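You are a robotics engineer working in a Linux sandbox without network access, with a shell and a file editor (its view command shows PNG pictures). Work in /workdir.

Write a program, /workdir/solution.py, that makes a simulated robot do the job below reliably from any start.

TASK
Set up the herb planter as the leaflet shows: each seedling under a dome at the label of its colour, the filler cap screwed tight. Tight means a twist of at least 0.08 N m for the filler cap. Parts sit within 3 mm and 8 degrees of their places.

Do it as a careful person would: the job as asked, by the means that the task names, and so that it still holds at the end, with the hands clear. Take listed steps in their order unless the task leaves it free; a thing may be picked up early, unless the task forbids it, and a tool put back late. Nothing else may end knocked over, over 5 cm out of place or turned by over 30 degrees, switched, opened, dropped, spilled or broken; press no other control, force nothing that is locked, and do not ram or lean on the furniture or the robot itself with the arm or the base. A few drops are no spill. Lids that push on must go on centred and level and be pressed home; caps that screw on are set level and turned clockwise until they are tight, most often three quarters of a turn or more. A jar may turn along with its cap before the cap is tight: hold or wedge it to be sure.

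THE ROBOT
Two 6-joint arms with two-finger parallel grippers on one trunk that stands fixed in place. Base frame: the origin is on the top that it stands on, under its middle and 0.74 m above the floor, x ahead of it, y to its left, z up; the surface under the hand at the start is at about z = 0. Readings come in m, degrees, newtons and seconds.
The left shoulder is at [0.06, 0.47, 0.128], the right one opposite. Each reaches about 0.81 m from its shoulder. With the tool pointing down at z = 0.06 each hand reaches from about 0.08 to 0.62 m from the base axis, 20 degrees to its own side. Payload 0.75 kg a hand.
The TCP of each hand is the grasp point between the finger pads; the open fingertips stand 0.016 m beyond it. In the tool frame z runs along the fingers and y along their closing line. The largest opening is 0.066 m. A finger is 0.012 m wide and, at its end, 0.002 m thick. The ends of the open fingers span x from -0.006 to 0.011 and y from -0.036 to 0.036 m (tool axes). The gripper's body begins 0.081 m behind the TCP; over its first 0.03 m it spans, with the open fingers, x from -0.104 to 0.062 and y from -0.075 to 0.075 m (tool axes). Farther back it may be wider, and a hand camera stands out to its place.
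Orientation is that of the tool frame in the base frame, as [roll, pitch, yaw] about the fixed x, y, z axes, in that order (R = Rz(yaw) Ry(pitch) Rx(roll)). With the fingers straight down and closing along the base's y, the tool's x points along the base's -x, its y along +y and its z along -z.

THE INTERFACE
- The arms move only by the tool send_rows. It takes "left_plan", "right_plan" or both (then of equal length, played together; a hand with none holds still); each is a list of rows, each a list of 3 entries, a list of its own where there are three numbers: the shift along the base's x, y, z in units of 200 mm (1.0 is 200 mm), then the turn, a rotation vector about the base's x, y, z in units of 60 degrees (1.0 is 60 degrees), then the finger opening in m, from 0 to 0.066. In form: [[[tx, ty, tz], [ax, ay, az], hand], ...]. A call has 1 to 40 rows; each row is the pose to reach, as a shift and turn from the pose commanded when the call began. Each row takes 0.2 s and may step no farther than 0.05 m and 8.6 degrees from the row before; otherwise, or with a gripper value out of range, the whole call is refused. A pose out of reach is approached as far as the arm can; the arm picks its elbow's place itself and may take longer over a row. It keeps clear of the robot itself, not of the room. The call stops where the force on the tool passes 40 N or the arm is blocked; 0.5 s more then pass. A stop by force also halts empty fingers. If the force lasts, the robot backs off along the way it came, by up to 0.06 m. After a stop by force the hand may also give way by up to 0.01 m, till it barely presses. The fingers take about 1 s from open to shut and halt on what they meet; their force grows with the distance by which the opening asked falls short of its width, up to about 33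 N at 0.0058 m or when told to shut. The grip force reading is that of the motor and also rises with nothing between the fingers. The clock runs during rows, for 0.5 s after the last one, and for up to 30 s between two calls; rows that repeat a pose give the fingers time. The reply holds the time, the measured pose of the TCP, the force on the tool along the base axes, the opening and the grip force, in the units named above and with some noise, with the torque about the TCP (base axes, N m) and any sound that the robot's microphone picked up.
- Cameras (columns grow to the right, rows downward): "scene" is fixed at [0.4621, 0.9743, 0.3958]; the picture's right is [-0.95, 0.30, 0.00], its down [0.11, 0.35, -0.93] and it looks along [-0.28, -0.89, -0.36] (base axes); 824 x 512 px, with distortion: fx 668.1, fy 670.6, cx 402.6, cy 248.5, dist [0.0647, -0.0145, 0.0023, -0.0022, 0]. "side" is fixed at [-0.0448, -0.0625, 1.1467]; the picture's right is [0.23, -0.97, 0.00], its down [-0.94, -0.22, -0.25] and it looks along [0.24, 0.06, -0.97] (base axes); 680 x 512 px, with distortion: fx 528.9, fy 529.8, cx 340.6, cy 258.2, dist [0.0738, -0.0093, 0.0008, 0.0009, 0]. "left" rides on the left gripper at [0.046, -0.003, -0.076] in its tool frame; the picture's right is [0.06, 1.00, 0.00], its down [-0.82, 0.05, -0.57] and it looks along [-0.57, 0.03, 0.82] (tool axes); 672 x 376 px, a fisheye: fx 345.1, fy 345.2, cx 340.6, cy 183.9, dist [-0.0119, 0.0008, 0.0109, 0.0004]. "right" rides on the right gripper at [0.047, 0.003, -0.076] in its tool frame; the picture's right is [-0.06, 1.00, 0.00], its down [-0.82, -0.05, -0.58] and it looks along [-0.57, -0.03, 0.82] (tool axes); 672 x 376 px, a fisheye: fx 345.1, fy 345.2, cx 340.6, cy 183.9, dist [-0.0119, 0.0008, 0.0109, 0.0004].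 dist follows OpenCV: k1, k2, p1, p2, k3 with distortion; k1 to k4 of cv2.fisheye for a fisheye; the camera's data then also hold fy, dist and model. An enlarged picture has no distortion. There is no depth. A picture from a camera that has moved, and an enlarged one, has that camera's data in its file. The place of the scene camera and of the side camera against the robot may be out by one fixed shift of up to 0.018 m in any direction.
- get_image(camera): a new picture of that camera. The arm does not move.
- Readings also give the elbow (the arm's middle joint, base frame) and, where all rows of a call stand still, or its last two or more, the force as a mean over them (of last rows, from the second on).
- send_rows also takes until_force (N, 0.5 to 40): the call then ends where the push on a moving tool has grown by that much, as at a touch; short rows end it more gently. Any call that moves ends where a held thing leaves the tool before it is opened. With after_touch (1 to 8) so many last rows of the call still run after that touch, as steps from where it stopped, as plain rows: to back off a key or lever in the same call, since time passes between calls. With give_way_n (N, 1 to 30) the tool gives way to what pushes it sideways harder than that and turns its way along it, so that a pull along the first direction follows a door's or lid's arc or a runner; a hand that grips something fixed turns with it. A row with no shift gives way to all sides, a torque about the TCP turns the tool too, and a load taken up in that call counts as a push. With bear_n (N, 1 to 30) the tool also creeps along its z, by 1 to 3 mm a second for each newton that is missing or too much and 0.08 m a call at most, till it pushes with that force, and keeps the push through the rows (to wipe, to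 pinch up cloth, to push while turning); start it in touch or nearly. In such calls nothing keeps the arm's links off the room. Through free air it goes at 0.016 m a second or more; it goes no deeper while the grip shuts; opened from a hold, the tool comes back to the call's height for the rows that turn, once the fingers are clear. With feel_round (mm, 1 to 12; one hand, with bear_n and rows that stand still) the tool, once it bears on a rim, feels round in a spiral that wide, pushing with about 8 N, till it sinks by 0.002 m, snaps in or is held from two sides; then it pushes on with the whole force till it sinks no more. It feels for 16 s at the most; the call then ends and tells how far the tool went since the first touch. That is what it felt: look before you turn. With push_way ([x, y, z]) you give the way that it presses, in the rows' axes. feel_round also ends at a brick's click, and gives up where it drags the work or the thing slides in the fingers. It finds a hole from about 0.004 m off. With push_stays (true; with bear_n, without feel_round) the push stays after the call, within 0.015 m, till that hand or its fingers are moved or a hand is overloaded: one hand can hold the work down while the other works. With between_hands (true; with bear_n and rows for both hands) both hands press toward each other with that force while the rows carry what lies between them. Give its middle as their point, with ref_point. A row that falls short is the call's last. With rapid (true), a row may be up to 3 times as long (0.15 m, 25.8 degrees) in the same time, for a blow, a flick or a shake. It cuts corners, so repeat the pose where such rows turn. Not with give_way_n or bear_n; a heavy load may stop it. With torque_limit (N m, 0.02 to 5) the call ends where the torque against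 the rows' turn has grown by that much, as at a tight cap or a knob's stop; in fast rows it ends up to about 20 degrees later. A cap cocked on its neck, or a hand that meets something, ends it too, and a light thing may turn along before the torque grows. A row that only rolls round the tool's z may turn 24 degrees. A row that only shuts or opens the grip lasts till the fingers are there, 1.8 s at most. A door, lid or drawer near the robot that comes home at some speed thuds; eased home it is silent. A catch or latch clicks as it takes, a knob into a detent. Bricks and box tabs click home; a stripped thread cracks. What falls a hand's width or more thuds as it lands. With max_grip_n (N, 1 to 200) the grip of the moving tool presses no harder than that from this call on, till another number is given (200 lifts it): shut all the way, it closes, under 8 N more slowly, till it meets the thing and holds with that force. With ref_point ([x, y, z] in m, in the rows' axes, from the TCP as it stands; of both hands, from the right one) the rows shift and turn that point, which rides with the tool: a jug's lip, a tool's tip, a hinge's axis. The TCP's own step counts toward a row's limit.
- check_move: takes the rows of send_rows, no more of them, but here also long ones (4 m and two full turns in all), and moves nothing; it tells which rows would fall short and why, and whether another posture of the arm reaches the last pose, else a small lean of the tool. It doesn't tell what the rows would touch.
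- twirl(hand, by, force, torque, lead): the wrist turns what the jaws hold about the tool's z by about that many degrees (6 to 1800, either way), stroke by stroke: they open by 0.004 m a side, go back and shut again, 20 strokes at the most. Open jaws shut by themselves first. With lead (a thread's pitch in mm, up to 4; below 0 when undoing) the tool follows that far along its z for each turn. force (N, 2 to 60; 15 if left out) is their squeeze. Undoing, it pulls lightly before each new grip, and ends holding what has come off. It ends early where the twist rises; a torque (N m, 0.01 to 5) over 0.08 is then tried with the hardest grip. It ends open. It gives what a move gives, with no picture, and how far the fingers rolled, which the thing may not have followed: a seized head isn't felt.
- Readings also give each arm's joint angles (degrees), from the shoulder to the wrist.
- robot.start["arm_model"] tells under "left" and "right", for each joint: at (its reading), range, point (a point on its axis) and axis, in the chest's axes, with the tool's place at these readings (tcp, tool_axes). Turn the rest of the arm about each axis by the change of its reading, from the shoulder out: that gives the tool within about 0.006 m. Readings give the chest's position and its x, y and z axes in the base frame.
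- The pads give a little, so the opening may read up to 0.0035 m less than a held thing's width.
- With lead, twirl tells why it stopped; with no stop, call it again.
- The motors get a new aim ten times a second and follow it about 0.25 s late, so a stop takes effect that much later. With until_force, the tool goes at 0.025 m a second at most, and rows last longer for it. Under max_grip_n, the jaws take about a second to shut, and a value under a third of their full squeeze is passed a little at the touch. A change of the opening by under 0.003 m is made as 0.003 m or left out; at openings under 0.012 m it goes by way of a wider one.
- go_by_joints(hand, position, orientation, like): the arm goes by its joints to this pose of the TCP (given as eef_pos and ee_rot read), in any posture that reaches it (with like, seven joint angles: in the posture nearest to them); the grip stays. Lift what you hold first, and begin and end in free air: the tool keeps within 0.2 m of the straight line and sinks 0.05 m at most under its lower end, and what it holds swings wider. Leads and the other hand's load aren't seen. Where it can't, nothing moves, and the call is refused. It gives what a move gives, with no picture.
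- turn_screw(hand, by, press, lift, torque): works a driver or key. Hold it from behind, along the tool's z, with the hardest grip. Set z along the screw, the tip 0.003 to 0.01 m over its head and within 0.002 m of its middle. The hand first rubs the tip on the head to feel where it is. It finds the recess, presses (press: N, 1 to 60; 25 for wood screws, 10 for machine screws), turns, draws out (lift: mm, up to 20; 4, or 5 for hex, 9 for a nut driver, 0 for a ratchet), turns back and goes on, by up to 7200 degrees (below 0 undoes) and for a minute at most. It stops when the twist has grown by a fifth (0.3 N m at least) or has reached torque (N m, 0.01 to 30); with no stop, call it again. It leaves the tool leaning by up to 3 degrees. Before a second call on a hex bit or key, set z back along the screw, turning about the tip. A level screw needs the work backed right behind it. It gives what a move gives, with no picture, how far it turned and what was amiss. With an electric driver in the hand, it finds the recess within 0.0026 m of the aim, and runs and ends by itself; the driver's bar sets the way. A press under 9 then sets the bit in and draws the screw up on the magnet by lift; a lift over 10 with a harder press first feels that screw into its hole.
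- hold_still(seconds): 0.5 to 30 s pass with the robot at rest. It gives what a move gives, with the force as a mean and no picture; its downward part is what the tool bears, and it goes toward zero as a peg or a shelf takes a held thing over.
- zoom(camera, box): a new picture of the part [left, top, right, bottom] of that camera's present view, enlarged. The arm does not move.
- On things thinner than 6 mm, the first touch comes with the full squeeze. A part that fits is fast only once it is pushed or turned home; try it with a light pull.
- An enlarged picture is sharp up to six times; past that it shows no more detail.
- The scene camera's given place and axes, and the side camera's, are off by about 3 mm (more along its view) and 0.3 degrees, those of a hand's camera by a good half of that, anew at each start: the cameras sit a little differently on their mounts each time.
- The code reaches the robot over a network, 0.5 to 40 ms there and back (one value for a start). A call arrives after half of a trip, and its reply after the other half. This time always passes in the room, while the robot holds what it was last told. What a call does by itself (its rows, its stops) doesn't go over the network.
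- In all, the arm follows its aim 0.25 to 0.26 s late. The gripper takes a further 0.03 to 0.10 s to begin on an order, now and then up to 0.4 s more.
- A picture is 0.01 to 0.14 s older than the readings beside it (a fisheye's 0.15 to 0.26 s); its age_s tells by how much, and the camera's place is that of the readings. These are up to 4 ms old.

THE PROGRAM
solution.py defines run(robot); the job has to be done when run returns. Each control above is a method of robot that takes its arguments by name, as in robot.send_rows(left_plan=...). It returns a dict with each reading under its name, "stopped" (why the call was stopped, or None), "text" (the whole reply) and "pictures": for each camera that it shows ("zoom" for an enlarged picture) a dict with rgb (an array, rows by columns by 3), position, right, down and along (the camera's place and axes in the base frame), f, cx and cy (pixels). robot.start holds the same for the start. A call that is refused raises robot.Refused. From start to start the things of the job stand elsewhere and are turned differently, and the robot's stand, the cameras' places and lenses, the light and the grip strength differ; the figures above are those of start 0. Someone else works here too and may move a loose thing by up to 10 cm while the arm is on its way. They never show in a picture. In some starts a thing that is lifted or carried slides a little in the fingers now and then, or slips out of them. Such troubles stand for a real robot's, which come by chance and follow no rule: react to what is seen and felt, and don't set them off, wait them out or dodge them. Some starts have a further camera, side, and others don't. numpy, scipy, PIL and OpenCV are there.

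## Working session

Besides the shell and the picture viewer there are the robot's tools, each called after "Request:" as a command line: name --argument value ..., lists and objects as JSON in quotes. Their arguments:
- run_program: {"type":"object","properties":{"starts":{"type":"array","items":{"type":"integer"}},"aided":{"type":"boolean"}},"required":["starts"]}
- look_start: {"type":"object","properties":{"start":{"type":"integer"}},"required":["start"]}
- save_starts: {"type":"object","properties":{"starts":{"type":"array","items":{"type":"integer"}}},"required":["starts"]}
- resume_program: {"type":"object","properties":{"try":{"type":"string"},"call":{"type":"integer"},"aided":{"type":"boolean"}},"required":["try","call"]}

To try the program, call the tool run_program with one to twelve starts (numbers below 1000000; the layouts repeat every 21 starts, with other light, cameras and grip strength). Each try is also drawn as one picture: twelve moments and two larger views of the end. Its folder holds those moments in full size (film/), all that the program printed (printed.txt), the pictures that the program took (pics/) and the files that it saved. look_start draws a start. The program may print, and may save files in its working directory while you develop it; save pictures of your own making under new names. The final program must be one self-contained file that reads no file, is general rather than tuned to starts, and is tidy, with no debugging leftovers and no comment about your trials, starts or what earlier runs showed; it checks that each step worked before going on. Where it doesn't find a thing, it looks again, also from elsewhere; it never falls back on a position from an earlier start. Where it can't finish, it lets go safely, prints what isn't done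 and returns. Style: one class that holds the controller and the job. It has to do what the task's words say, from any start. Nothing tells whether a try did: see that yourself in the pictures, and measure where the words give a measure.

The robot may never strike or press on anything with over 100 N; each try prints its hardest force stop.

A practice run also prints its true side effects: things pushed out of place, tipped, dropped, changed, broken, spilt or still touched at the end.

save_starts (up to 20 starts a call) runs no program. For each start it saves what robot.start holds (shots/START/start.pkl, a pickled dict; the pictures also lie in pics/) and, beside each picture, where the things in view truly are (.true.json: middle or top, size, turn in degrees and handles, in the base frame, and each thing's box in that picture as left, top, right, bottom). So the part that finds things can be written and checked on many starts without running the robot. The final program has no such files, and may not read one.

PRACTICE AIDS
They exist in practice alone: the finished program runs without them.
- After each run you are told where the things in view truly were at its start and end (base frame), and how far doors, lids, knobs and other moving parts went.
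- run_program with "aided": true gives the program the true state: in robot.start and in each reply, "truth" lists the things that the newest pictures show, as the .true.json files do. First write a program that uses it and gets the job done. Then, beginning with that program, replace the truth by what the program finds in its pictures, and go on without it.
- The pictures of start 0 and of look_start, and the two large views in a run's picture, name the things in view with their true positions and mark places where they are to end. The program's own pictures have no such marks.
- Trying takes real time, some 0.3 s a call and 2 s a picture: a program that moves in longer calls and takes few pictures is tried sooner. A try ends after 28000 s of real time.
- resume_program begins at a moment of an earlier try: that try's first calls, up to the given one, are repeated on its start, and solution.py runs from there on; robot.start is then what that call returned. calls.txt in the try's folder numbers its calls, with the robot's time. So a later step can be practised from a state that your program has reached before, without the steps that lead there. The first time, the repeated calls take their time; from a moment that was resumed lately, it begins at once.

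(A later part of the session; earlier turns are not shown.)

```bash
cd /workdir && cat src/a_geom.py src/b_parts.py
```

```text
"""Sets up the herb planter, guided by the two hand cameras."""
import cv2
import numpy as np
from scipy.spatial import ConvexHull
from scipy.spatial.transform import Rotation

MM = 1e-3
DEG = np.pi / 180
UP = np.array([0.0, 0.0, 1.0])


# ------------------------------------------------------------------ geometry

def unit(v):
    v = np.asarray(v, float)
    return v / (np.linalg.norm(v, axis=-1, keepdims=True) + 1e-12)


def skew(w):
    return np.array([[0, -w[2], w[1]], [w[2], 0, -w[0]], [-w[1], w[0], 0]], float)


def rot(w):
    """Rotation matrix of a rotation vector."""
    angle = np.sqrt(w[0] ** 2 + w[1] ** 2 + w[2] ** 2)
    if angle < 1e-12:
        return np.eye(3)
    k = skew(w) / angle
    return np.eye(3) + np.sin(angle) * k + (1 - np.cos(angle)) * k @ k


def rotvec(R):
    return Rotation.from_matrix(R).as_rotvec()


def frame(p=(0, 0, 0), R=None, yaw=0.0):
    T = np.eye(4)
    T[:3, :3] = rot(UP * yaw) if R is None else R
    T[:3, 3] = p
    return T


def inv(T):
    return frame(-T[:3, :3].T @ T[:3, 3], T[:3, :3].T)


def apply(T, points):
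    return np.asarray(points, float) @ T[:3, :3].T + T[:3, 3]


def step(d):
    """Frame of a small motion (shift, rotation vector)."""
    return frame(d[:3], rot(d[3:]))


def motion(A, B):
    """The small motion, in A's axes, that takes frame A to frame B."""
    D = inv(A) @ B
    return np.r_[D[:3, 3], rotvec(D[:3, :3])]


def adjoint(T):
    """Maps a small motion of frame T from its own axes to those of its parent."""
    R = T[:3, :3]
    return np.block([[R, skew(T[:3, 3]) @ R], [np.zeros((3, 3)), R]])


def moved(T, shift):
    return frame(T[:3, 3] + shift, T[:3, :3])


def heading(T):
    return np.arctan2(T[1, 0], T[0, 0])


def tilt(T):
    return np.arccos(np.clip(T[2, 2], -1, 1))


def wrap(angle, period=2 * np.pi):
    return (angle + period / 2) % period - period / 2


def tool_axes(yaw, lean=0.0):
    """Fingers down, the camera looking along yaw, the fingertips leaning that way by lean."""
    return rot(UP * yaw) @ rot([0, -lean, 0]) @ np.diag([-1.0, 1.0, -1.0])


def spread(shift, turn):
    """Covariance of a pose from its standard deviations in mm and degrees."""
    return np.diag(np.r_[np.broadcast_to(shift, 3) * MM, np.broadcast_to(turn, 3) * DEG] ** 2)


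def centred(cov, point, axes):
    """A covariance that holds about a point and along some axes of a frame, for that frame itself."""
    A = adjoint(frame(point, axes))
    return A @ cov @ A.T


# ------------------------------------------------------------------ cameras

def project(lens, points):
    """Pixels of points given in the camera's axes."""
    x, y, z = points[..., 0], points[..., 1], points[..., 2]
    if lens.get("model") == "fisheye":
        r = np.hypot(x, y) + 1e-12
        a = np.arctan2(r, z)
        k, a2 = lens["dist"], np.minimum(a, 1.3) ** 2
        s = a * (1 + a2 * (k[0] + a2 * (k[1] + a2 * (k[2] + a2 * k[3])))) / r
        x, y = x * s, y * s
    else:
        z = np.maximum(z, 1e-3)
        x, y = x / z, y / z
        if lens.get("model") == "radial":
            k1, k2, p1, p2, k3 = lens["dist"]
            r2 = np.minimum(x * x + y * y, 1.0)
            s = 1 + r2 * (k1 + r2 * (k2 + r2 * k3))
            x, y = (x * s + 2 * p1 * x * y + p2 * (r2 + 2 * x * x),
                    y * s + 2 * p2 * x * y + p1 * (r2 + 2 * y * y))
    return np.stack([lens["f"] * x + lens["cx"], lens.get("fy", lens["f"]) * y + lens["cy"]], -1)


def rays(lens, pixels):
    """Unit directions, in the camera's axes, of pixels."""
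    pixels = np.asarray(pixels, float)
    scale = np.array([lens["f"], lens.get("fy", lens["f"])])
    xy = (pixels - [lens["cx"], lens["cy"]]) / scale
    for _ in range(5):
        r = np.linalg.norm(xy, axis=-1, keepdims=True) + 1e-12
        if lens.get("model") == "fisheye":
            d = np.concatenate([xy / r * np.sin(r), np.cos(r)], -1)
        else:
            d = unit(np.concatenate([xy, np.ones_like(r)], -1))
        xy = xy + (pixels - project(lens, d)) / scale
    return d


def camera_frame(picture):
    axes = np.array([picture["right"], picture["down"], picture["along"]], float).T
    return frame(picture["position"], Rotation.from_matrix(axes).as_matrix())


# ------------------------------------------------------------------ the parts' shapes (mm)

# Colour as log red/green and log blue/green (mean, mean, spread, spread), then its range of brightness.
COLOURS = {
    "none": (9, 9, 1, 1, 0, 0),
    "mirror": (0, 0, 9, 9, 0, 255),
    "table": (-0.13, -0.38, 0.06, 0.11, 20, 255),
    "white": (0.04, -0.12, 0.07, 0.11, 70, 255),
    "wood": (0.24, -0.62, 0.11, 0.2, 30, 255),
    "black": (0.0, -0.06, 0.07, 0.11, 0, 105),
    "blue": (-0.8, 0.55, 0.55, 0.3, 20, 255),
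    "red": (1.25, -0.2, 0.5, 0.35, 25, 255),
    "cork": (0.35, -0.45, 0.16, 0.2, 40, 255),
    "soil": (0.33, -0.25, 0.16, 0.18, 12, 135),
    "green": (-0.85, -0.7, 0.36, 0.35, 22, 255),
    "purple": (0.42, 0.5, 0.28, 0.33, 18, 255),
    "yellow": (0.22, -1.6, 0.16, 0.55, 30, 255),
    "glass": (-0.15, -0.2, 0.08, 0.08, 35, 255),
}
COLOUR_ID = {name: k for k, name in enumerate(COLOURS)}
HERBS = ("green", "purple", "yellow")
TABLE = np.array([(-0.06, -0.66), (0.72, 0.65)])  # the corners of the ground that is searched (m)
HOLES = ((-85, -12), (0, -12), (85, -12))
STEM_HOLE, NECK, SOCKET = (124, 39), (-126, 41), (0, 44)


def solid(points, colour, hides_own=True):
    """A convex piece, as planes; it hides what lies behind it and is an obstacle."""
    points = np.asarray(points, float) * MM
    planes = np.unique(ConvexHull(points).equations.round(6), axis=0)
    middle = (points.min(0) + points.max(0)) / 2
    return dict(planes=planes, colour=colour, hides_own=hides_own, middle=middle, points=points,
                radius=np.linalg.norm(points - middle, axis=1).max())


def block(x, y, z, colour, hides_own=True):
    return solid([(a, b, c) for a in x for b in y for c in z], colour, hides_own)


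def drum(profile, colour, at=(0, 0), hides_own=True):
    turn = np.arange(16) * np.pi / 8
    return solid([(at[0] + r * np.cos(a), at[1] + r * np.sin(a), z) for r, z in profile for a in turn],
                 colour, hides_own)


def edge(points, tangent, face_a, face_b, spacing, rounding=0.0, crease=False):
    """Samples of an edge between two faces, each given as (normal, colour, width). The tangent runs with
    face a on its left. A crease shows by shading alone, face a being the brighter."""
    n = len(points)
    return dict(P=np.asarray(points, float) * MM, D=np.broadcast_to(unit(tangent), (n, 3)),
                A=np.broadcast_to(unit(face_a[0]), (n, 3)), B=np.broadcast_to(unit(face_b[0]), (n, 3)),
                a=np.full(n, COLOUR_ID[face_a[1]]), b=np.full(n, COLOUR_ID[face_b[1]]),
                width_a=np.full(n, face_a[2] * MM), width_b=np.full(n, face_b[2] * MM),
                spacing=np.full(n, spacing * MM), rounding=np.full(n, rounding * MM), crease=np.full(n, crease))


def line(start, end, face_a, face_b, spacing=1.5, rounding=0.0, crease=False):
    start, end = np.array(start, float), np.array(end, float)
    length, tangent, trim = np.linalg.norm(end - start), unit(end - start), 1.0 + rounding
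    along = np.linspace(trim, length - trim, max(2, int((length - 2 * trim) / spacing + 1.37)))
    return edge(start + along[:, None] * tangent, tangent, face_a, face_b, spacing, rounding, crease)


def sides(x, y):
    """Start, end and outward normal of a rectangle's sides, anticlockwise."""
    corners = np.array([(x[0], y[0], 0), (x[1], y[0], 0), (x[1], y[1], 0), (x[0], y[1], 0)], float)
    return [(p, q, unit(np.cross(q - p, UP))) for p, q in zip(corners, np.roll(corners, -1, 0))]


def box_edges(x, y, z, colour, crease=False, **options):
    edges, height = [], z[1] - z[0]
    for p, q, out in sides(x, y):
        top, bottom = UP * z[1], UP * z[0]
        edges += [line(p + top, q + top, (UP, colour, 50), (out, colour, height), crease=crease, **options),
                  line(p + bottom, q + bottom, (out, colour, height), (-UP, colour, 50), **options),
                  line(p + bottom, p + top, (np.cross(out, UP), colour, 50), (out, colour, 50), **options)]
    return edges


def mouth_edges(x, y, z, colour, **options):
    """The edges of a rectangular opening in a top face."""
    return [line(q + UP * z, p + UP * z, (UP, colour, 50), (-out, colour, 50), crease=True, **options)
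            for p, q, out in sides(x, y)]


def lathe(profile, at=(0, 0), spacing=1.5, skip=(), creases=()):
    """Edges and flanks of a turned shape. Its profile (r, z, colour of the stretch that follows, and any
    rounding) runs up the outside and down the inside; skip and creases are indices of its points."""
    at = np.array([at[0], at[1], 0.0])
    stretch = [np.subtract(q[:2], p[:2]) for p, q in zip(profile, profile[1:])]
    edges, flanks = [], []
    for k, (r, z, colour, *rounding) in enumerate(profile[:-1]):
        r1, z1 = profile[k + 1][:2]
        if z1 > z + 1 and colour != "none":
            flanks.append(dict(at=at * MM, ends=np.array([[r, z], [r1, z1]]) * MM, colour=COLOUR_ID[colour],
                               spacing=spacing * MM))
        if k == 0 or k in skip:
            continue
        turn = np.linspace(0, 2 * np.pi, int(2 * np.pi * r / spacing), endpoint=False)
        out = np.stack([np.cos(turn), np.sin(turn), 0 * turn], 1)
        after, before = [(out * stretch[j][1] - UP * stretch[j][0], profile[j][2], np.linalg.norm(stretch[j]))
                         for j in (k, k - 1)]
        way, faces = (1, (after, before)) if stretch[k][1] > -1 else (-1, (before, after))
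        edges.append(edge(at + out * r + UP * z, way * np.cross(UP, out), *faces, spacing, sum(rounding), k in creases))
    return edges, flanks


def skin(piece, spacing):
    """Points all over a solid's surface."""
    low, high = piece["points"].min(0), piece["points"].max(0)
    axes = [np.linspace(a, b, int((b - a) / (spacing * MM) + 1.9)) for a, b in zip(low, high)]
    grid = np.stack(np.meshgrid(*axes), -1).reshape(-1, 3)
    heights = grid @ piece["planes"][:, :3].T + piece["planes"][:, 3]
    height, face = heights.max(1), heights.argmax(1)
    points = (grid - piece["planes"][face, :3] * height[:, None])[np.abs(height) < 0.5 * spacing * MM]
    inside = (points @ piece["planes"][:, :3].T + piece["planes"][:, 3]).max(1) < 0.3 * MM
    return np.vstack([piece["points"], points[inside]])


def shape(solids, edges=(), turned=(), spacing=14):
    edges = list(edges) + [e for ring, _ in turned for e in ring]
    for piece in solids:
        piece["skin"] = skin(piece, spacing)
    points = np.vstack([piece["skin"] for piece in solids])
    points = points[np.unique((points / (0.25 * spacing * MM)).round(), axis=0, return_index=True)[1]]
    low, high = points.min(0), points.max(0)
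    return dict(solids=solids, flanks=[f for _, flanks in turned for f in flanks], points=points, low=low, high=high,
                colours={name for name, k in COLOUR_ID.items() if any((e["a"] == k).any() for e in edges)},
                corners=points[ConvexHull(points).vertices], middle=(low + high) / 2,
                radius=np.linalg.norm(points - (low + high) / 2, axis=1).max(),
                edges={key: np.concatenate([e[key] for e in edges]) for key in edges[0]} if edges else None)


def tank_shape():
    solids = [block((-150, 150), y, (0, 70), "white") for y in ((-65, -61), (61, 65))]
    solids += [block(x, (-65, 65), (0, 70), "white") for x in ((-150, -146), (146, 150))]
    solids.append(block((-150, 150), (-65, 65), (0, 4), "white"))
    edges = []
    for p, q, out in sides((-150, 150), (-65, 65)):
        p, q = p + unit(q - p) * 7, q - unit(q - p) * 7
        edges += [line(p + 70 * UP, q + 70 * UP, (UP, "white", 50), (out, "white", 70), 3.0, 2.0),
                  line(p, q, (out, "mirror", 70), (-UP, "mirror", 50), 3.0, 4.4)]
    return shape(solids, edges, spacing=30)


def sleeve_shape():
    profile = [(16, 4, "none"), (16, 34, "mirror"), (12.8, 34, "mirror"), (12.8, 4, "none")]
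    return shape([drum([(16, 4), (16, 34)], "white")], [], [lathe(profile, spacing=1.0, skip=(1,), creases=(2,))])


def deck_shape(labels=()):
    board, socket = ((-150, 150), (-65, 65), (6.4, 14)), ((-17, 17), (31, 57), (14, 42))
    solids = [block(*board, "wood", hides_own=False), block(*socket, "white"),
              drum([(12.4, 14), (12.4, 24)], "white", NECK)]
    edges = box_edges(*board, "wood", crease=True, spacing=2.5, rounding=0.8) + box_edges(*socket, "white", rounding=0.9)
    edges += mouth_edges((-10.2, 10.2), (37.8, 50.2), 40.5, "white")
    for (x, _), herb in zip(HOLES, labels):
        edges += [line(p + 14.2 * UP, q + 14.2 * UP, (UP, herb, 15), (UP, "wood", 15), spacing=2.0)
                  for p, q, _ in sides((x - 26, x + 26), (-61, -46))]
    turned = [lathe([(40, 14, "wood"), (23.4, 14, "wood", 1.0), (23.4, 6.4, "wood"), (40, 6.4, "none")], at, 2.0)
              for at in HOLES]
    turned.append(lathe([(20, 14, "wood"), (5.5, 14, "wood", 1.0), (5.5, 6, "none")], STEM_HOLE, 1.0, creases=(1,)))
    turned.append(lathe([(12.4, 14, "white"), (12.4, 24.2, "white", 1.2), (8.7, 24.2, "white"), (8.7, 14, "none")],
                        NECK, 1.0, creases=(2,)))
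    return shape(solids, edges, turned)


def float_shape():
    profile = [(0, 0, "cork"), (11.8, 0, "cork", 1.0), (11.8, 18, "cork", 0.8), (3.9, 18, "red"), (3.9, 84.5, "red"),
               (2, 89, "red"), (0, 89, "none")]
    return shape([drum([(12, 0), (12, 18)], "cork"), drum([(4, 18), (4, 84.5), (2, 89)], "red")], [],
                 [lathe(profile, spacing=1.0, skip=(4,))])


def cap_shape():
    profile = [(13.4, 12, "blue"), (13.4, 0, "blue"), (16.6, 0, "blue"), (16.6, 16, "blue", 1.6), (0, 16, "none")]
    return shape([drum([(16.8, 0), (16.8, 16)], "blue")], [], [lathe(profile, spacing=1.0, creases=(1,))])


def cup_shape():
    profile = [(0, 0), (17.5, 0), (23, 36), (28.9, 36), (28.9, 39), (25.7, 39), (25.7, 45.5), (23.7, 48), (21, 48), (21, 30)]
    solids = [drum(profile[a:b], "black") for a, b in ((1, 3), (3, 5), (5, 8))]
    return shape(solids, [], [lathe([(r, z, "black") for r, z in profile], skip=(6,), creases=(8,))])


def seedling_shape(herb):
    solids = [drum([(13.4, 0), (19.1, 39.7), (19.1, 53)], "soil"), drum([(4, 53), (15, 64), (15, 73), (6, 79)], "none")]
    profile = [(0, 0, "soil"), (13.4, 0, "soil"), (19.1, 39.7, herb), (19.1, 53, "soil"), (0, 53, "none")]
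    return shape(solids, [], [lathe(profile, spacing=1.0)])


def dome_shape():
    glass = [(28.7, 0), (28.7, 40.5), (26.5, 49), (20, 55), (7, 56.5)]
    knob = [(0, 56.5, "white"), (7, 56.5, "white"), (7, 69, "white", 1.7), (0, 69, "none")]
    return shape([drum(glass, "glass", hides_own=False), drum([(7, 56.5), (7, 69)], "white")], [],
                 [lathe([(r, z, "mirror") for r, z in [(0, 0)] + glass]), lathe(knob, spacing=0.8)])


def post_shape():
    """A bright metal bar, chamfered at its ends; it shows the same either way up."""
    x, y, edges = (-10, 10), (-6, 6), []
    for (p, q, out), (r, s, _) in zip(sides(x, y), sides((-8.6, 8.6), (-4.6, 4.6))):
        flank, chamfer = (out, "mirror", 150), (out + UP, "mirror", 2)
        edges += [line(p + 158.6 * UP, q + 158.6 * UP, (out + UP, "mirror", 9), flank, 1.0, crease=True),
                  line(r + 160 * UP, s + 160 * UP, (UP, "mirror", 9), chamfer, 1.0, crease=True),
                  line(p + 1.4 * UP, q + 1.4 * UP, flank, (out - UP, "mirror", 9), 1.0, crease=True),
                  line(p + 1.4 * UP, p + 158.6 * UP, (np.cross(out, UP), "mirror", 50), (out, "mirror", 50), 2.0)]
    hull = [(a * k, b * m, z) for k in (1, -1) for m in (1, -1)
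            for a, b, z in ((8.6, 4.6, 0), (10, 6, 1.4), (10, 6, 158.6), (8.6, 4.6, 160))]
    return shape([solid(hull, "mirror")], edges)


def hood_shape():
    boxes = [(((-17, 17), (-13, 13), (0, 30)), 1.1), (((-12, 12), (-40, -13), (0.4, 13.7)), 1.7),
             (((-115, 115), (-72, -40), (0.4, 18)), 3.9)]
    return shape([block(*size, "white") for size, _ in boxes],
                 [e for size, rounding in boxes for e in box_edges(*size, "white", rounding=rounding)])


def holder_shape(size, colour):
    return shape([block(*size, colour)], box_edges(*size, colour, spacing=2.0, rounding=1.2))


def leaflet_shape():
    corners = np.array([(-212, 0, 0), (212, 0, 0), (212, 170, 243), (-212, 170, 243)], float)
    front = np.cross(corners[1] - corners[0], corners[3] - corners[0])
    edges = [line(p, q, (front, "white", 50), (-front + np.cross(q - p, front) / 400, "white", 1), 4.0)
             for p, q in zip(corners[[3, 0, 1]], corners[:3])]
    return shape([solid([*corners, (-212, 170, 0), (212, 170, 0)], "white")], edges, spacing=40)


def finger_shape(side):
    """One finger, its inner tip edge in the plane y = 0 of the tool."""
    sections = (((-2, 9), (0, 2), 17), ((-9, 14), (1, 11), -5), ((-19, 22), (3, 23), -34), ((-22, 32), (5, 33), -55),
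                ((-22, 32), (6, 33), -80))
    hull = [(x, side * y, z) for xs, ys, z in sections for x in xs for y in ys]
    return shape([solid(hull, "black", hides_own=False)], spacing=16)


def tips_shape():
    """The outline of the open fingertips as the hand's own camera sees it."""
    corners = np.array([(13, 44, -5), (8.7, 34, 17), (8.7, 33, 17), (-1.5, 33, 17), (-8.1, 34.5, -5)])
    ends = [(corners[k], corners[k + 1]) for k in (0, 2, 3)]
    ends += [(q * [1, -1, 1], p * [1, -1, 1]) for p, q in ends]
    return shape([block((-20, 20), (-20, 20), (-120, -100), "black")],
                 [line(p, q, (-UP, "black", 500), (UP, "black", 500), 1.2) for p, q in ends])


SHAPES = {"tank": tank_shape(), "sleeve": sleeve_shape(), "deck": deck_shape(), "float": float_shape(),
          "cap": cap_shape(), "cup": cup_shape(), "dome": dome_shape(), "post": post_shape(), "hood": hood_shape(),
          "stand": holder_shape(((-35, 35), (-35, 35), (0, 28)), "wood"),
          "tray": holder_shape(((-110, 110), (-25, 25), (0, 24)), "black"),
          "leaflet": leaflet_shape(), **{herb: seedling_shape(herb) for herb in HERBS}}
FINGERS, TIPS = [finger_shape(1), finger_shape(-1)], tips_shape()
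PALM = shape([block((-24, 32), (-75, 75), (-112, -81), "black"), block((32, 65), (-23, 23), (-150, -66), "black"),
              block((-104, -24), (-26, 26), (-150, -90), "black"), block((-38, 38), (-38, 38), (-225, -112), "black")],
             spacing=22)
LINK = shape([block((-20, 320), (-40, 40), (-35, 35), "black")], spacing=45)
ARM_BASE = shape([drum([(108, 0), (108, 10)], "black"), drum([(70, 10), (70, 80)], "black"),
                  drum([(50, 80), (50, 190)], "black"), block((-190, -50), (-50, 50), (0, 70), "black")], spacing=40)
WALLS = shape([block((750, 800), (-800, 900), (0, 900), "white"), block((-300, 800), (-770, -720), (0, 900), "white")],
              spacing=500)
MAST = shape([drum([(48, 0), (48, 45)], "black"), drum([(36, 45), (36, 95)], "black"),
              solid([(x + dx, y, z) for x, z in ((0, 90), (-200, 700)) for dx in (-22, 22) for y in (-22, 22)], "black")],
             spacing=40)
```

```bash
cd /workdir && cat src/c_vision.py src/d_arm.py
```

```text
# ------------------------------------------------------------------ seeing

TABLE_RGB = np.array([96.6, 110.0, 75.2])
COLOUR_TABLE = np.array(list(COLOURS.values()), np.float32)
MIRROR = COLOUR_ID["mirror"]


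def table_gain(rgb):
    """The gain for each channel that gives the table its nominal colour, or None without enough table."""
    pixels = cv2.blur(rgb, (5, 5))[::4, ::4].reshape(-1, 3).astype(float)
    red, blue = np.log((pixels[:, [0, 2]] + 2) / (pixels[:, [1]] + 2)).T
    table = (red < 0.02) & (red > -0.3) & (blue > -0.6) & (red + blue < -0.4) & (pixels[:, 1] > 45)
    return TABLE_RGB / np.median(pixels[table], axis=0) if table.mean() > 0.08 else None


def likeness(rgb, colour, glare):
    """How well pixels match a colour (0 to 1); colour is an id, or ids that broadcast against them. From the
    level glare on, a channel is overexposed and tells less."""
    red, blue, red_spread, blue_spread, dark, bright = np.moveaxis(COLOUR_TABLE[colour], -1, 0)
    log, level = np.log(rgb + 4), np.maximum(np.maximum(rgb[..., 0], rgb[..., 1]), rgb[..., 2])
    grain = (2.5 / (level + 4)) ** 2 + 0.02 * (rgb > glare).any(-1)
    d = ((log[..., 0] - log[..., 1] - red) ** 2 / (red_spread ** 2 + grain)
         + (log[..., 2] - log[..., 1] - blue) ** 2 / (blue_spread ** 2 + grain))
    not_darker = np.clip((level - dark) / (0.3 * dark + 1) + 0.5 + (dark == 0), 0, 1)
    not_brighter = np.clip((bright - level) / (0.4 * bright + 1) + 0.5 + 9 * (bright > 250), 0, 1)
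    return not_darker * not_brighter / (1 + (d / 2) ** 2)


def colour_map(view, colour):
    if colour not in view["maps"]:
        smooth = cv2.GaussianBlur(view["rgb"], (0, 0), 0.8)
        view["maps"][colour] = likeness(smooth, colour, view["glare"]).astype(np.float32)
    return view["maps"][colour]


def sample(image, pixels):
    pixels = pixels.astype(np.float32)
    return cv2.remap(image, pixels[..., 0], pixels[..., 1], cv2.INTER_LINEAR, borderMode=cv2.BORDER_REPLICATE)


def entry(piece, eye, points, margin):
    """Where the lines from eye through points enter a solid (1 at the point itself, inf for a miss)."""
    normals, offsets = piece["planes"][:, :3], piece["planes"][:, 3]
    height = normals @ eye + offsets - margin
    rate = (points - eye) @ normals.T
    t = -height / np.where(np.abs(rate) < 1e-12, 1e-12, rate)
    enter, leave = np.where(rate < 0, t, 0).max(1), np.where(rate >= 0, t, np.inf).min(1)
    return np.where(enter < leave, enter, np.inf)


def contour(model, eye, focal):
    """The edge samples that face the eye: the sharp corner's points, the points that show, tangents, the colours
    on their left and right, and the length that each stands for (less where another edge is close)."""
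    e = model["edges"]
    distance = np.linalg.norm(eye - e["P"], axis=1)
    seen_a, seen_b = [((eye - e["P"]) * e[normal]).sum(1) * e[width] * focal / distance ** 2
                      for normal, width in (("A", "width_a"), ("B", "width_b"))]
    convex = (np.cross(e["A"], e["B"]) * e["D"]).sum(1) > -1e-6
    a_only, b_only = convex & (seen_a > 0.3) & (seen_b <= 0.3), convex & (seen_b > 0.3) & (seen_a <= 0.3)
    both = (seen_a > 1) & (seen_b > 1) & ((e["a"] != e["b"]) | e["crease"])
    left = np.where(b_only, e["b"], e["a"])
    keep = (a_only | b_only | both) & (left > 0)
    e = {key: values[keep] for key, values in e.items()}
    seen_a, seen_b, b_only, both, left = [values[keep] for values in (seen_a, seen_b, b_only, both, left)]
    narrowest = np.where(both, np.minimum(seen_a, seen_b), np.maximum(seen_a, seen_b))
    length = e["spacing"] * np.where((narrowest < 3) & (left != COLOUR_ID["black"]), 0.2, 1.0)
    length *= np.where(both & (e["rounding"] > 0), 0.4, 1.0)
    tangent = np.where(b_only[:, None], -e["D"], e["D"])
    bulge = np.where(both[:, None], unit(e["A"] + e["B"]), unit(np.cross(tangent, eye - e["P"])))
    corner = (e["A"] + e["B"]) / (1 + (e["A"] * e["B"]).sum(1, keepdims=True))
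    out = [(e["P"], e["P"] + e["rounding"][:, None] * (bulge - corner), tangent, left,
            np.where(both | e["crease"] & (e["rounding"] == 0), e["b"], 0), length)]
    for flank in model["flanks"]:
        (r0, z0), (r1, z1) = flank["ends"]
        slope, (x, y, z) = (r1 - r0) / (z1 - z0), eye - flank["at"]
        cosine = (r0 + slope * (z - z0)) / (np.hypot(x, y) + 1e-9)
        n = int(np.hypot(r1 - r0, z1 - z0) / flank["spacing"] + 0.63) + 1
        for side in (1, -1) if abs(cosine) < 0.97 else ():
            angle = np.arctan2(y, x) + side * np.arccos(cosine)
            ends = flank["at"] + np.outer([r0, r1], [np.cos(angle), np.sin(angle), 0]) + np.outer([z0, z1], UP)
            points = ends[0] + np.outer((np.arange(n) + 0.5) / n, ends[1] - ends[0])
            out.append((points, points, np.tile(side * unit(ends[1] - ends[0]), (n, 1)), np.full(n, flank["colour"]),
                        np.zeros(n, int), np.full(n, flank["spacing"])))
    return [np.concatenate(part) for part in zip(*out)]


def visible_edges(view, model, pose, others):
    """The model's edge samples that show in a view. pose and the others' poses are in the camera's axes."""
    eye, lens = inv(pose)[:3, 3], view["lens"]
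    samples = contour(model, eye, lens["f"] / view["blur"])
    X = apply(pose, samples[1])
    uv = project(lens, X)
    keep = (X[:, 2] > 0.02) & (uv > 4).all(1) & (uv < np.array(view["rgb"].shape[1::-1]) - 5).all(1)
    corner, P, D, inner, outer, spacing, X, uv = [values[keep] for values in (*samples, X, uv)]
    distance = np.linalg.norm(X, axis=1)
    beside = corner + unit(np.cross(D, eye - P)) * (distance * 2.0 / lens["f"])[:, None]
    keep = np.ones(len(P), bool)
    for piece in model["solids"]:
        if piece["hides_own"]:
            keep &= entry(piece, eye, corner, -0.5 * MM) > 1 - 2.5 * MM / distance
    hidden = spacing[~keep].sum()
    behind, behind_colour = np.full(len(P), np.inf), np.zeros(len(P), int)
    for other, other_pose in [(model, pose)] + others:
        into = inv(other_pose) @ pose
        start, ends = apply(into, eye), apply(into, beside)
        sight = unit(ends - start)
        for piece in other["solids"]:
            to_piece = piece["middle"] - start
            miss = to_piece @ to_piece - np.maximum(sight @ to_piece, 0) ** 2
            near = np.flatnonzero(keep & (miss < (piece["radius"] + 3 * MM) ** 2))
            if not len(near) or (other is model and not piece["hides_own"]):
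                continue
            t = entry(piece, start, ends[near], 0.0)
            closer = t < behind[near]
            behind[near[closer]], behind_colour[near[closer]] = t[closer], COLOUR_ID[piece["colour"]]
            if other_pose is not pose:
                keep[near] &= entry(piece, start, apply(into, P[near]), 1.0 * MM) > 1 - 4 * MM / distance[near]
    keep &= (outer > 0) | (behind_colour != inner)
    along = (project(lens, apply(pose, P + D * 1e-4)) - uv) / 1e-4
    normal = unit(along)[:, ::-1] * [-1, 1]
    weight = np.minimum(np.linalg.norm(along, axis=1) * spacing / (4 * view["blur"]), 1.0)
    return dict(P=P[keep], normal=normal[keep], inner=inner[keep], outer=outer[keep], weight=weight[keep],
                shown=spacing[keep].sum() / (samples[5].sum() - hidden + 1e-9))


def linearise(lens, pose, P):
    """Pixels of a model's points and their change with a small motion of the model."""
    X = apply(pose, P)
    uv = project(lens, X)
    by_shift = np.stack([(project(lens, X + pose[:3, k] * 1e-5) - uv) / 1e-5 for k in range(3)], -1)
    return uv, np.concatenate([by_shift, np.cross(P[:, None, :], by_shift)], -1)


def outline_score(view, at, normal, inner, gap):
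    """For each row of pixels in at, how well the edge samples there part their colours from the rest."""
    score = 0
    for colour in np.unique(inner):
        k = inner == colour
        image = view["rgb"] if colour == MIRROR else colour_map(view, colour)
        contrast = sample(image, at[:, k] - normal[k] * gap) - sample(image, at[:, k] + normal[k] * gap)
        score = score + (np.minimum(np.abs(contrast).sum(-1) / 40, 1) if colour == MIRROR else contrast).sum(1)
    return score


def rough_fit(view, edges, pose, cov):
    """The motion within cov that best lays the edges on their colours, by a search that narrows."""
    rng = np.random.default_rng(0)
    outline = np.flatnonzero(edges["inner"] != edges["outer"])
    if len(outline) < 8:
        return np.zeros(6)
    pick = rng.choice(outline, 100, p=edges["weight"][outline] / edges["weight"][outline].sum())
    uv, J = linearise(view["lens"], pose, edges["P"][pick])
    values, axes = np.linalg.eigh(cov)
    root = axes * np.sqrt(np.maximum(values, 0))
    J = J @ root
    reach, size = np.sqrt((J ** 2).sum((1, 2)).mean()), np.sqrt(uv.var(0).sum())
    best, scale = np.zeros(6), 1.2
    while reach * scale > 1.5 * view["blur"]:
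        draws = best + rng.standard_normal((int(np.clip(60 * reach * scale, 300, 1500)), 6)) * scale
        draws[0] = best
        at = uv + (draws @ J.reshape(-1, 6).T).reshape(len(draws), -1, 2)
        gap = np.clip(reach * scale / 4, 1.5, max(1.5, size / 5))
        score = outline_score(view, at, edges["normal"][pick], edges["inner"][pick], gap) - 0.5 * (draws ** 2).sum(1)
        best, scale = draws[score.argmax()], scale * 0.55
    return root @ best


def match_edges(view, edges, uv, reach):
    """For each sample, the offset along its normal of the best edge of its colours, and that edge's quality."""
    offsets = np.arange(-np.ceil(reach) - 3, np.ceil(reach) + 3.1, 0.5)
    normal = edges["normal"]
    at = uv[:, None] + normal[:, None] * offsets[None, :, None]
    along = (normal[:, ::-1] * [1, -1])[:, None]
    rgb = (sample(view["rgb"], at) + sample(view["rgb"], at + along) + sample(view["rgb"], at - along)) / 3
    inner, outer = [likeness(rgb, edges[side][:, None], view["glare"]) for side in ("inner", "outer")]
    change = np.linalg.norm(rgb[:, 4:] - rgb[:, :-4], axis=-1)[:, 3:-3]
    gate = np.maximum(inner[:, :-10] - inner[:, 10:], 0)
    gate *= np.where(edges["outer"][:, None] > 0, outer[:, 10:], 1)
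    darker = 1 - rgb[:, 10:].sum(-1) / (rgb[:, :-10].sum(-1) + 1)
    gate = np.where((edges["outer"] == edges["inner"])[:, None], inner[:, :-10] * np.clip(4 * darker, 0, 1), gate)
    gate = np.where((edges["inner"] == MIRROR)[:, None], 1.0, gate)
    offsets = offsets[5:-5]
    peak = np.zeros_like(change, bool)
    peak[:, 1:-1] = (change[:, 1:-1] >= change[:, :-2]) & (change[:, 1:-1] > change[:, 2:])
    quality = peak * np.minimum(change / 18, 1) * np.minimum(gate * 2, 1)
    k = np.clip((quality * change ** 0.3 * np.exp(-0.5 * (offsets / reach) ** 2)).argmax(1), 1, len(offsets) - 2)
    n = np.arange(len(k))
    before, top, after = change[n, k - 1], change[n, k], change[n, k + 1]
    fine = np.clip(0.25 * (after - before) / np.maximum(2 * top - before - after, 1e-6), -0.5, 0.5)
    return offsets[k] + fine, quality[n, k]


def fit(view, model, pose, cov, others=()):
    """Fits a model, expected at pose within cov, to a view. Returns the fitted motion, the picture's
    information about it (matrix and vector), the share of its edges that were found (less if those of one
    direction are not), their length, and the length of those that pin it in its weakest direction."""
    others, d = list(others), np.zeros(6)
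    edges = visible_edges(view, model, pose, others)
    if edges["weight"].sum() < 4:
        return None
    d = rough_fit(view, edges, pose, cov)
    prior = np.linalg.inv(cov + spread(0.01, 0.01))
    blur = view["blur"]
    for reach in (6 * blur, 3 * blur, 1.8 * blur):
        edges = visible_edges(view, model, pose @ step(d), others)
        if edges["weight"].sum() < 4:
            return None
        uv, J = linearise(view["lens"], pose @ step(d), edges["P"])
        offset, quality = match_edges(view, edges, uv, reach)
        J = np.einsum("ni,nij->nj", edges["normal"], J)
        target = offset + J @ d
        for width in np.array([0.8, 0.6, 0.45, 0.4, 0.4]) * reach:
            w = edges["weight"] * quality / (1 + ((target - J @ d) / width) ** 2) ** 2 / (0.5 * blur) ** 2
            info, vector = (J.T * w) @ J, (J.T * w) @ target
            d = np.linalg.solve(info + prior, vector)
    found = edges["weight"] * (quality > 0.25) * (np.abs(target - J @ d) < 1.2 * blur)
    ways = unit(J[:, :2])
    held, due = [(ways.T * w) @ ways + 2 * np.eye(2) for w in (found, edges["weight"])]
    share = min(found.sum() / edges["weight"].sum(), 2 * np.linalg.eigvals(np.linalg.solve(due, held)).real.min())
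    return dict(d=d, info=info, vector=vector, share=share, length=found.sum(), pinned=np.linalg.eigvalsh(held)[0] - 2,
                pose=pose @ step(d), shown=edges["shown"], edges=edges, residual=target - J @ d, quality=quality)


# ------------------------------------------------------------------ the arms

HANDS = ("left", "right")
OTHER = dict(zip(HANDS, HANDS[::-1]))
SIDE = dict(left=1, right=-1)
UPPER_ARM, FOREARM, HAND_LENGTH, ELBOW_SET = 0.30594, 0.3, 0.1998, 11.31 * DEG
FLANGE = frame([HAND_LENGTH, 0, 0], [[0, 0, 1], [0, 1, 0], [-1, 0, 0]])
JOINT_LOW = np.array([-150, -95, 33, -100, 14, -169]) * DEG
JOINT_HIGH = np.array([150, 66, 168, 100, 121, 169]) * DEG
# How far each joint's reading may be from the truth: a fixed part, a part that grows with its load, and its play.
JOINT_ERROR = np.array([1.5, 1.5, 1.5, 4, 4, 4, 0.01, 0.3, 0.3, 0.3, 0.3, 0.01, 0.04, 0.05, 0.05, 0.08, 0.08, 0.08]) * DEG
# How far a joint's command must lead it to bear its load, and further to turn it: fixed, and for a unit of load.
SAG = np.array([[0, 0, -0.35, 0, 0, 0], [0, 0.79, 0, 1.0, 0.5, 0]]) * DEG
FRICTION = np.array([[0.15, 0.37, 0.42, 0.1, 0.15, 0.15], [0, 0.4, 0, 0.27, 0.6, 0]]) * DEG
LEAD_ERROR = np.array([0.03, 0.15, 0.12, 0.05, 0.08, 0.03, 0.05, 0.1, 0.08, 0.05, 0.06, 0.05]) * DEG
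EASE_OFF = np.array([0, 0.8, 0.6, 0, 0, 0])  # the share of that further lead that is taken back against creep
SWING = np.array([0.5, 0.4, 0.35, 0.15, 0.2, 0.1])  # about how far the hand goes for a radian of each joint
RELAY_COST = 1.5
WIDE_OPEN = 0.066
SIGHT = 20 * DEG  # from the fingers' direction to the middle of what the hand's camera sees past them


def joint(axis, angle, ahead=0.0):
    """Frames that stand ahead along x and are turned about one axis."""
    T = np.tile(frame([ahead, 0, 0]), np.shape(angle) + (1, 1))
    i, j = (axis + 1) % 3, (axis + 2) % 3
    T[..., i, i] = T[..., j, j] = np.cos(angle)
    T[..., j, i], T[..., i, j] = np.sin(angle), -np.sin(angle)
    return T


def links(q):
    """The frames after each joint and that of the tool, from the shoulder, for one posture or an array."""
    q = np.moveaxis(q, -1, 0)
    frames = [joint(2, q[0])]
    for turn in (joint(1, q[1] + ELBOW_SET - np.pi / 2), joint(1, q[2] - ELBOW_SET, UPPER_ARM), joint(0, q[3], FOREARM),
                 joint(1, q[4]), joint(0, q[5]), FLANGE):
        frames.append(frames[-1] @ turn)
    return frames


def forward(q):
    """The tool's frame, and its motion (in its own axes) for each joint's turn."""
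    *frames, T = links(q)
    axes = np.array([F[:3, k] for F, k in zip(frames, (2, 1, 1, 0, 1, 0))])
    arms = T[:3, 3] - np.array(frames)[:, :3, 3]
    return T, np.hstack([np.cross(axes, arms) @ T[:3, :3], axes @ T[:3, :3]]).T


def inverse(T):
    """The joint angles, elbow up, for one tool frame or an array; out of reach the elbow is straight."""
    x, y, z = np.moveaxis(T[..., :3, 3] - HAND_LENGTH * T[..., :3, 2], -1, 0)
    waist, r = np.arctan2(y, x), np.hypot(x, y)
    bend = np.arccos(np.clip((r * r + z * z - UPPER_ARM ** 2 - FOREARM ** 2) / (2 * UPPER_ARM * FOREARM), -1, 1))
    upper = np.arctan2(r, z) - np.arctan2(FOREARM * np.sin(bend), UPPER_ARM + FOREARM * np.cos(bend))
    forearm = (joint(2, waist) @ joint(1, upper + bend - np.pi / 2))[..., :3, :3]
    M = np.swapaxes(forearm, -1, -2) @ T[..., :3, :3] @ FLANGE[:3, :3].T
    return np.stack([waist, upper - ELBOW_SET, bend + ELBOW_SET, np.arctan2(M[..., 1, 0], -M[..., 2, 0]),
                     np.arccos(np.clip(M[..., 0, 0], -1, 1)), np.arctan2(M[..., 0, 1], M[..., 0, 2])], -1)


def strain(q):
    """A cost that grows as a joint nears the end of its range, and is infinite past it."""
    room = np.minimum(q - JOINT_LOW, JOINT_HIGH - q) / (np.array([10, 10, 27, 20, 10, 12]) * DEG)
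    return np.where(room > 0, np.maximum(1 - room, 0) ** 2 * [1, 1, 2, 1, 1, 1], np.inf).sum(-1)


def leverage(q):
    """Each joint's load from the arm's weight, as a lever in units of 0.3 m."""
    T, J = forward(q)
    lever = T[2, :3] @ (J[:3] + np.cross(J[3:].T, [0, 0, -0.092]).T) / 0.3
    lever[1] -= UPPER_ARM * np.sin(q[1] + ELBOW_SET)
    return lever


def raised(q, height, radius):
    """The posture with the hand turned as in q, its wrist at least that high and at most that far out."""
    T = links(q)[-1]
    wrist = T[:3, 3] - HAND_LENGTH * T[:3, 2]
    z, r = max(wrist[2], height), np.hypot(*wrist[:2])
    radius = min(r, radius, np.sqrt(max(0.58 ** 2 - z * z, 0.04)))
    return np.clip(inverse(moved(T, np.r_[wrist[:2] * radius / r, z] - wrist)), JOINT_LOW, JOINT_HIGH)


def finger_frames(opening):
    return [(finger, frame([0, side * opening / 2, 0])) for finger, side in zip(FINGERS, (1, -1))]


def hand_points(opening):
    return np.vstack([PALM["points"]] + [apply(T, finger["points"]) for finger, T in finger_frames(opening)])


def carried(frames, points):
    """Points that ride on each of an array of frames."""
    return np.swapaxes(frames[..., :3, :3] @ points.T + frames[..., :3, 3:], -1, -2)


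def gaps(points, obstacles, enough=0.04):
    """For each row of points, its least distance (up to enough) to each obstacle (shape, frame) and to the walls."""
    flat = points.reshape(-1, 3)
    least = np.full(points.shape[:-2] + (len(obstacles) + 1,), enough)
    least[..., -1] = np.minimum(points[..., 1] + 0.71, 0.74 - points[..., 0]).min(-1)
    low, high = flat.min(0) - enough, flat.max(0) + enough
    for k, (model, T) in enumerate(obstacles):
        extent = apply(T, model["corners"])
        lowest, highest = extent.min(0), extent.max(0)
        if (lowest > high).any() or (highest < low).any():
            continue
        near = np.flatnonzero(flat[:, 2] < highest[2] + enough)
        near = near[((flat[near] > lowest - enough) & (flat[near] < highest + enough)).all(1)]
        if len(near):
            local, distance = apply(inv(T), flat[near]), np.full(len(flat), enough)
            distance[near] = np.min([(local @ piece["planes"][:, :3].T + piece["planes"][:, 3]).max(1)
                                     for piece in model["solids"]], 0)
            least[..., k] = distance.reshape(points.shape[:-1]).min(-1)
    return np.minimum(least, enough)


def clearance(points, obstacles):
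    return gaps(points, obstacles).min(-1)


def crowding(room, least, plenty):
    """A cost that grows from plenty of room and is infinite under the least."""
    return np.where(room < least, np.inf, np.maximum(1 - room / plenty, 0) ** 2)


def headroom(points, obstacles):
    """The clearance of each row of points, also over the table."""
    return np.minimum(clearance(points, obstacles), points[..., 2].min(-1))


def eased(steps):
    """The shares of a way, starting and ending gently, with none longer than one in that many steps."""
    t = np.linspace(0, 1, int(1.5 * steps) + 2)[1:]
    return t * t * (3 - 2 * t)


def read_frame(reading, hand):
    return frame(reading[hand + "_eef_pos"],
                 Rotation.from_euler("xyz", reading[hand + "_ee_rot"], degrees=True).as_matrix())
```

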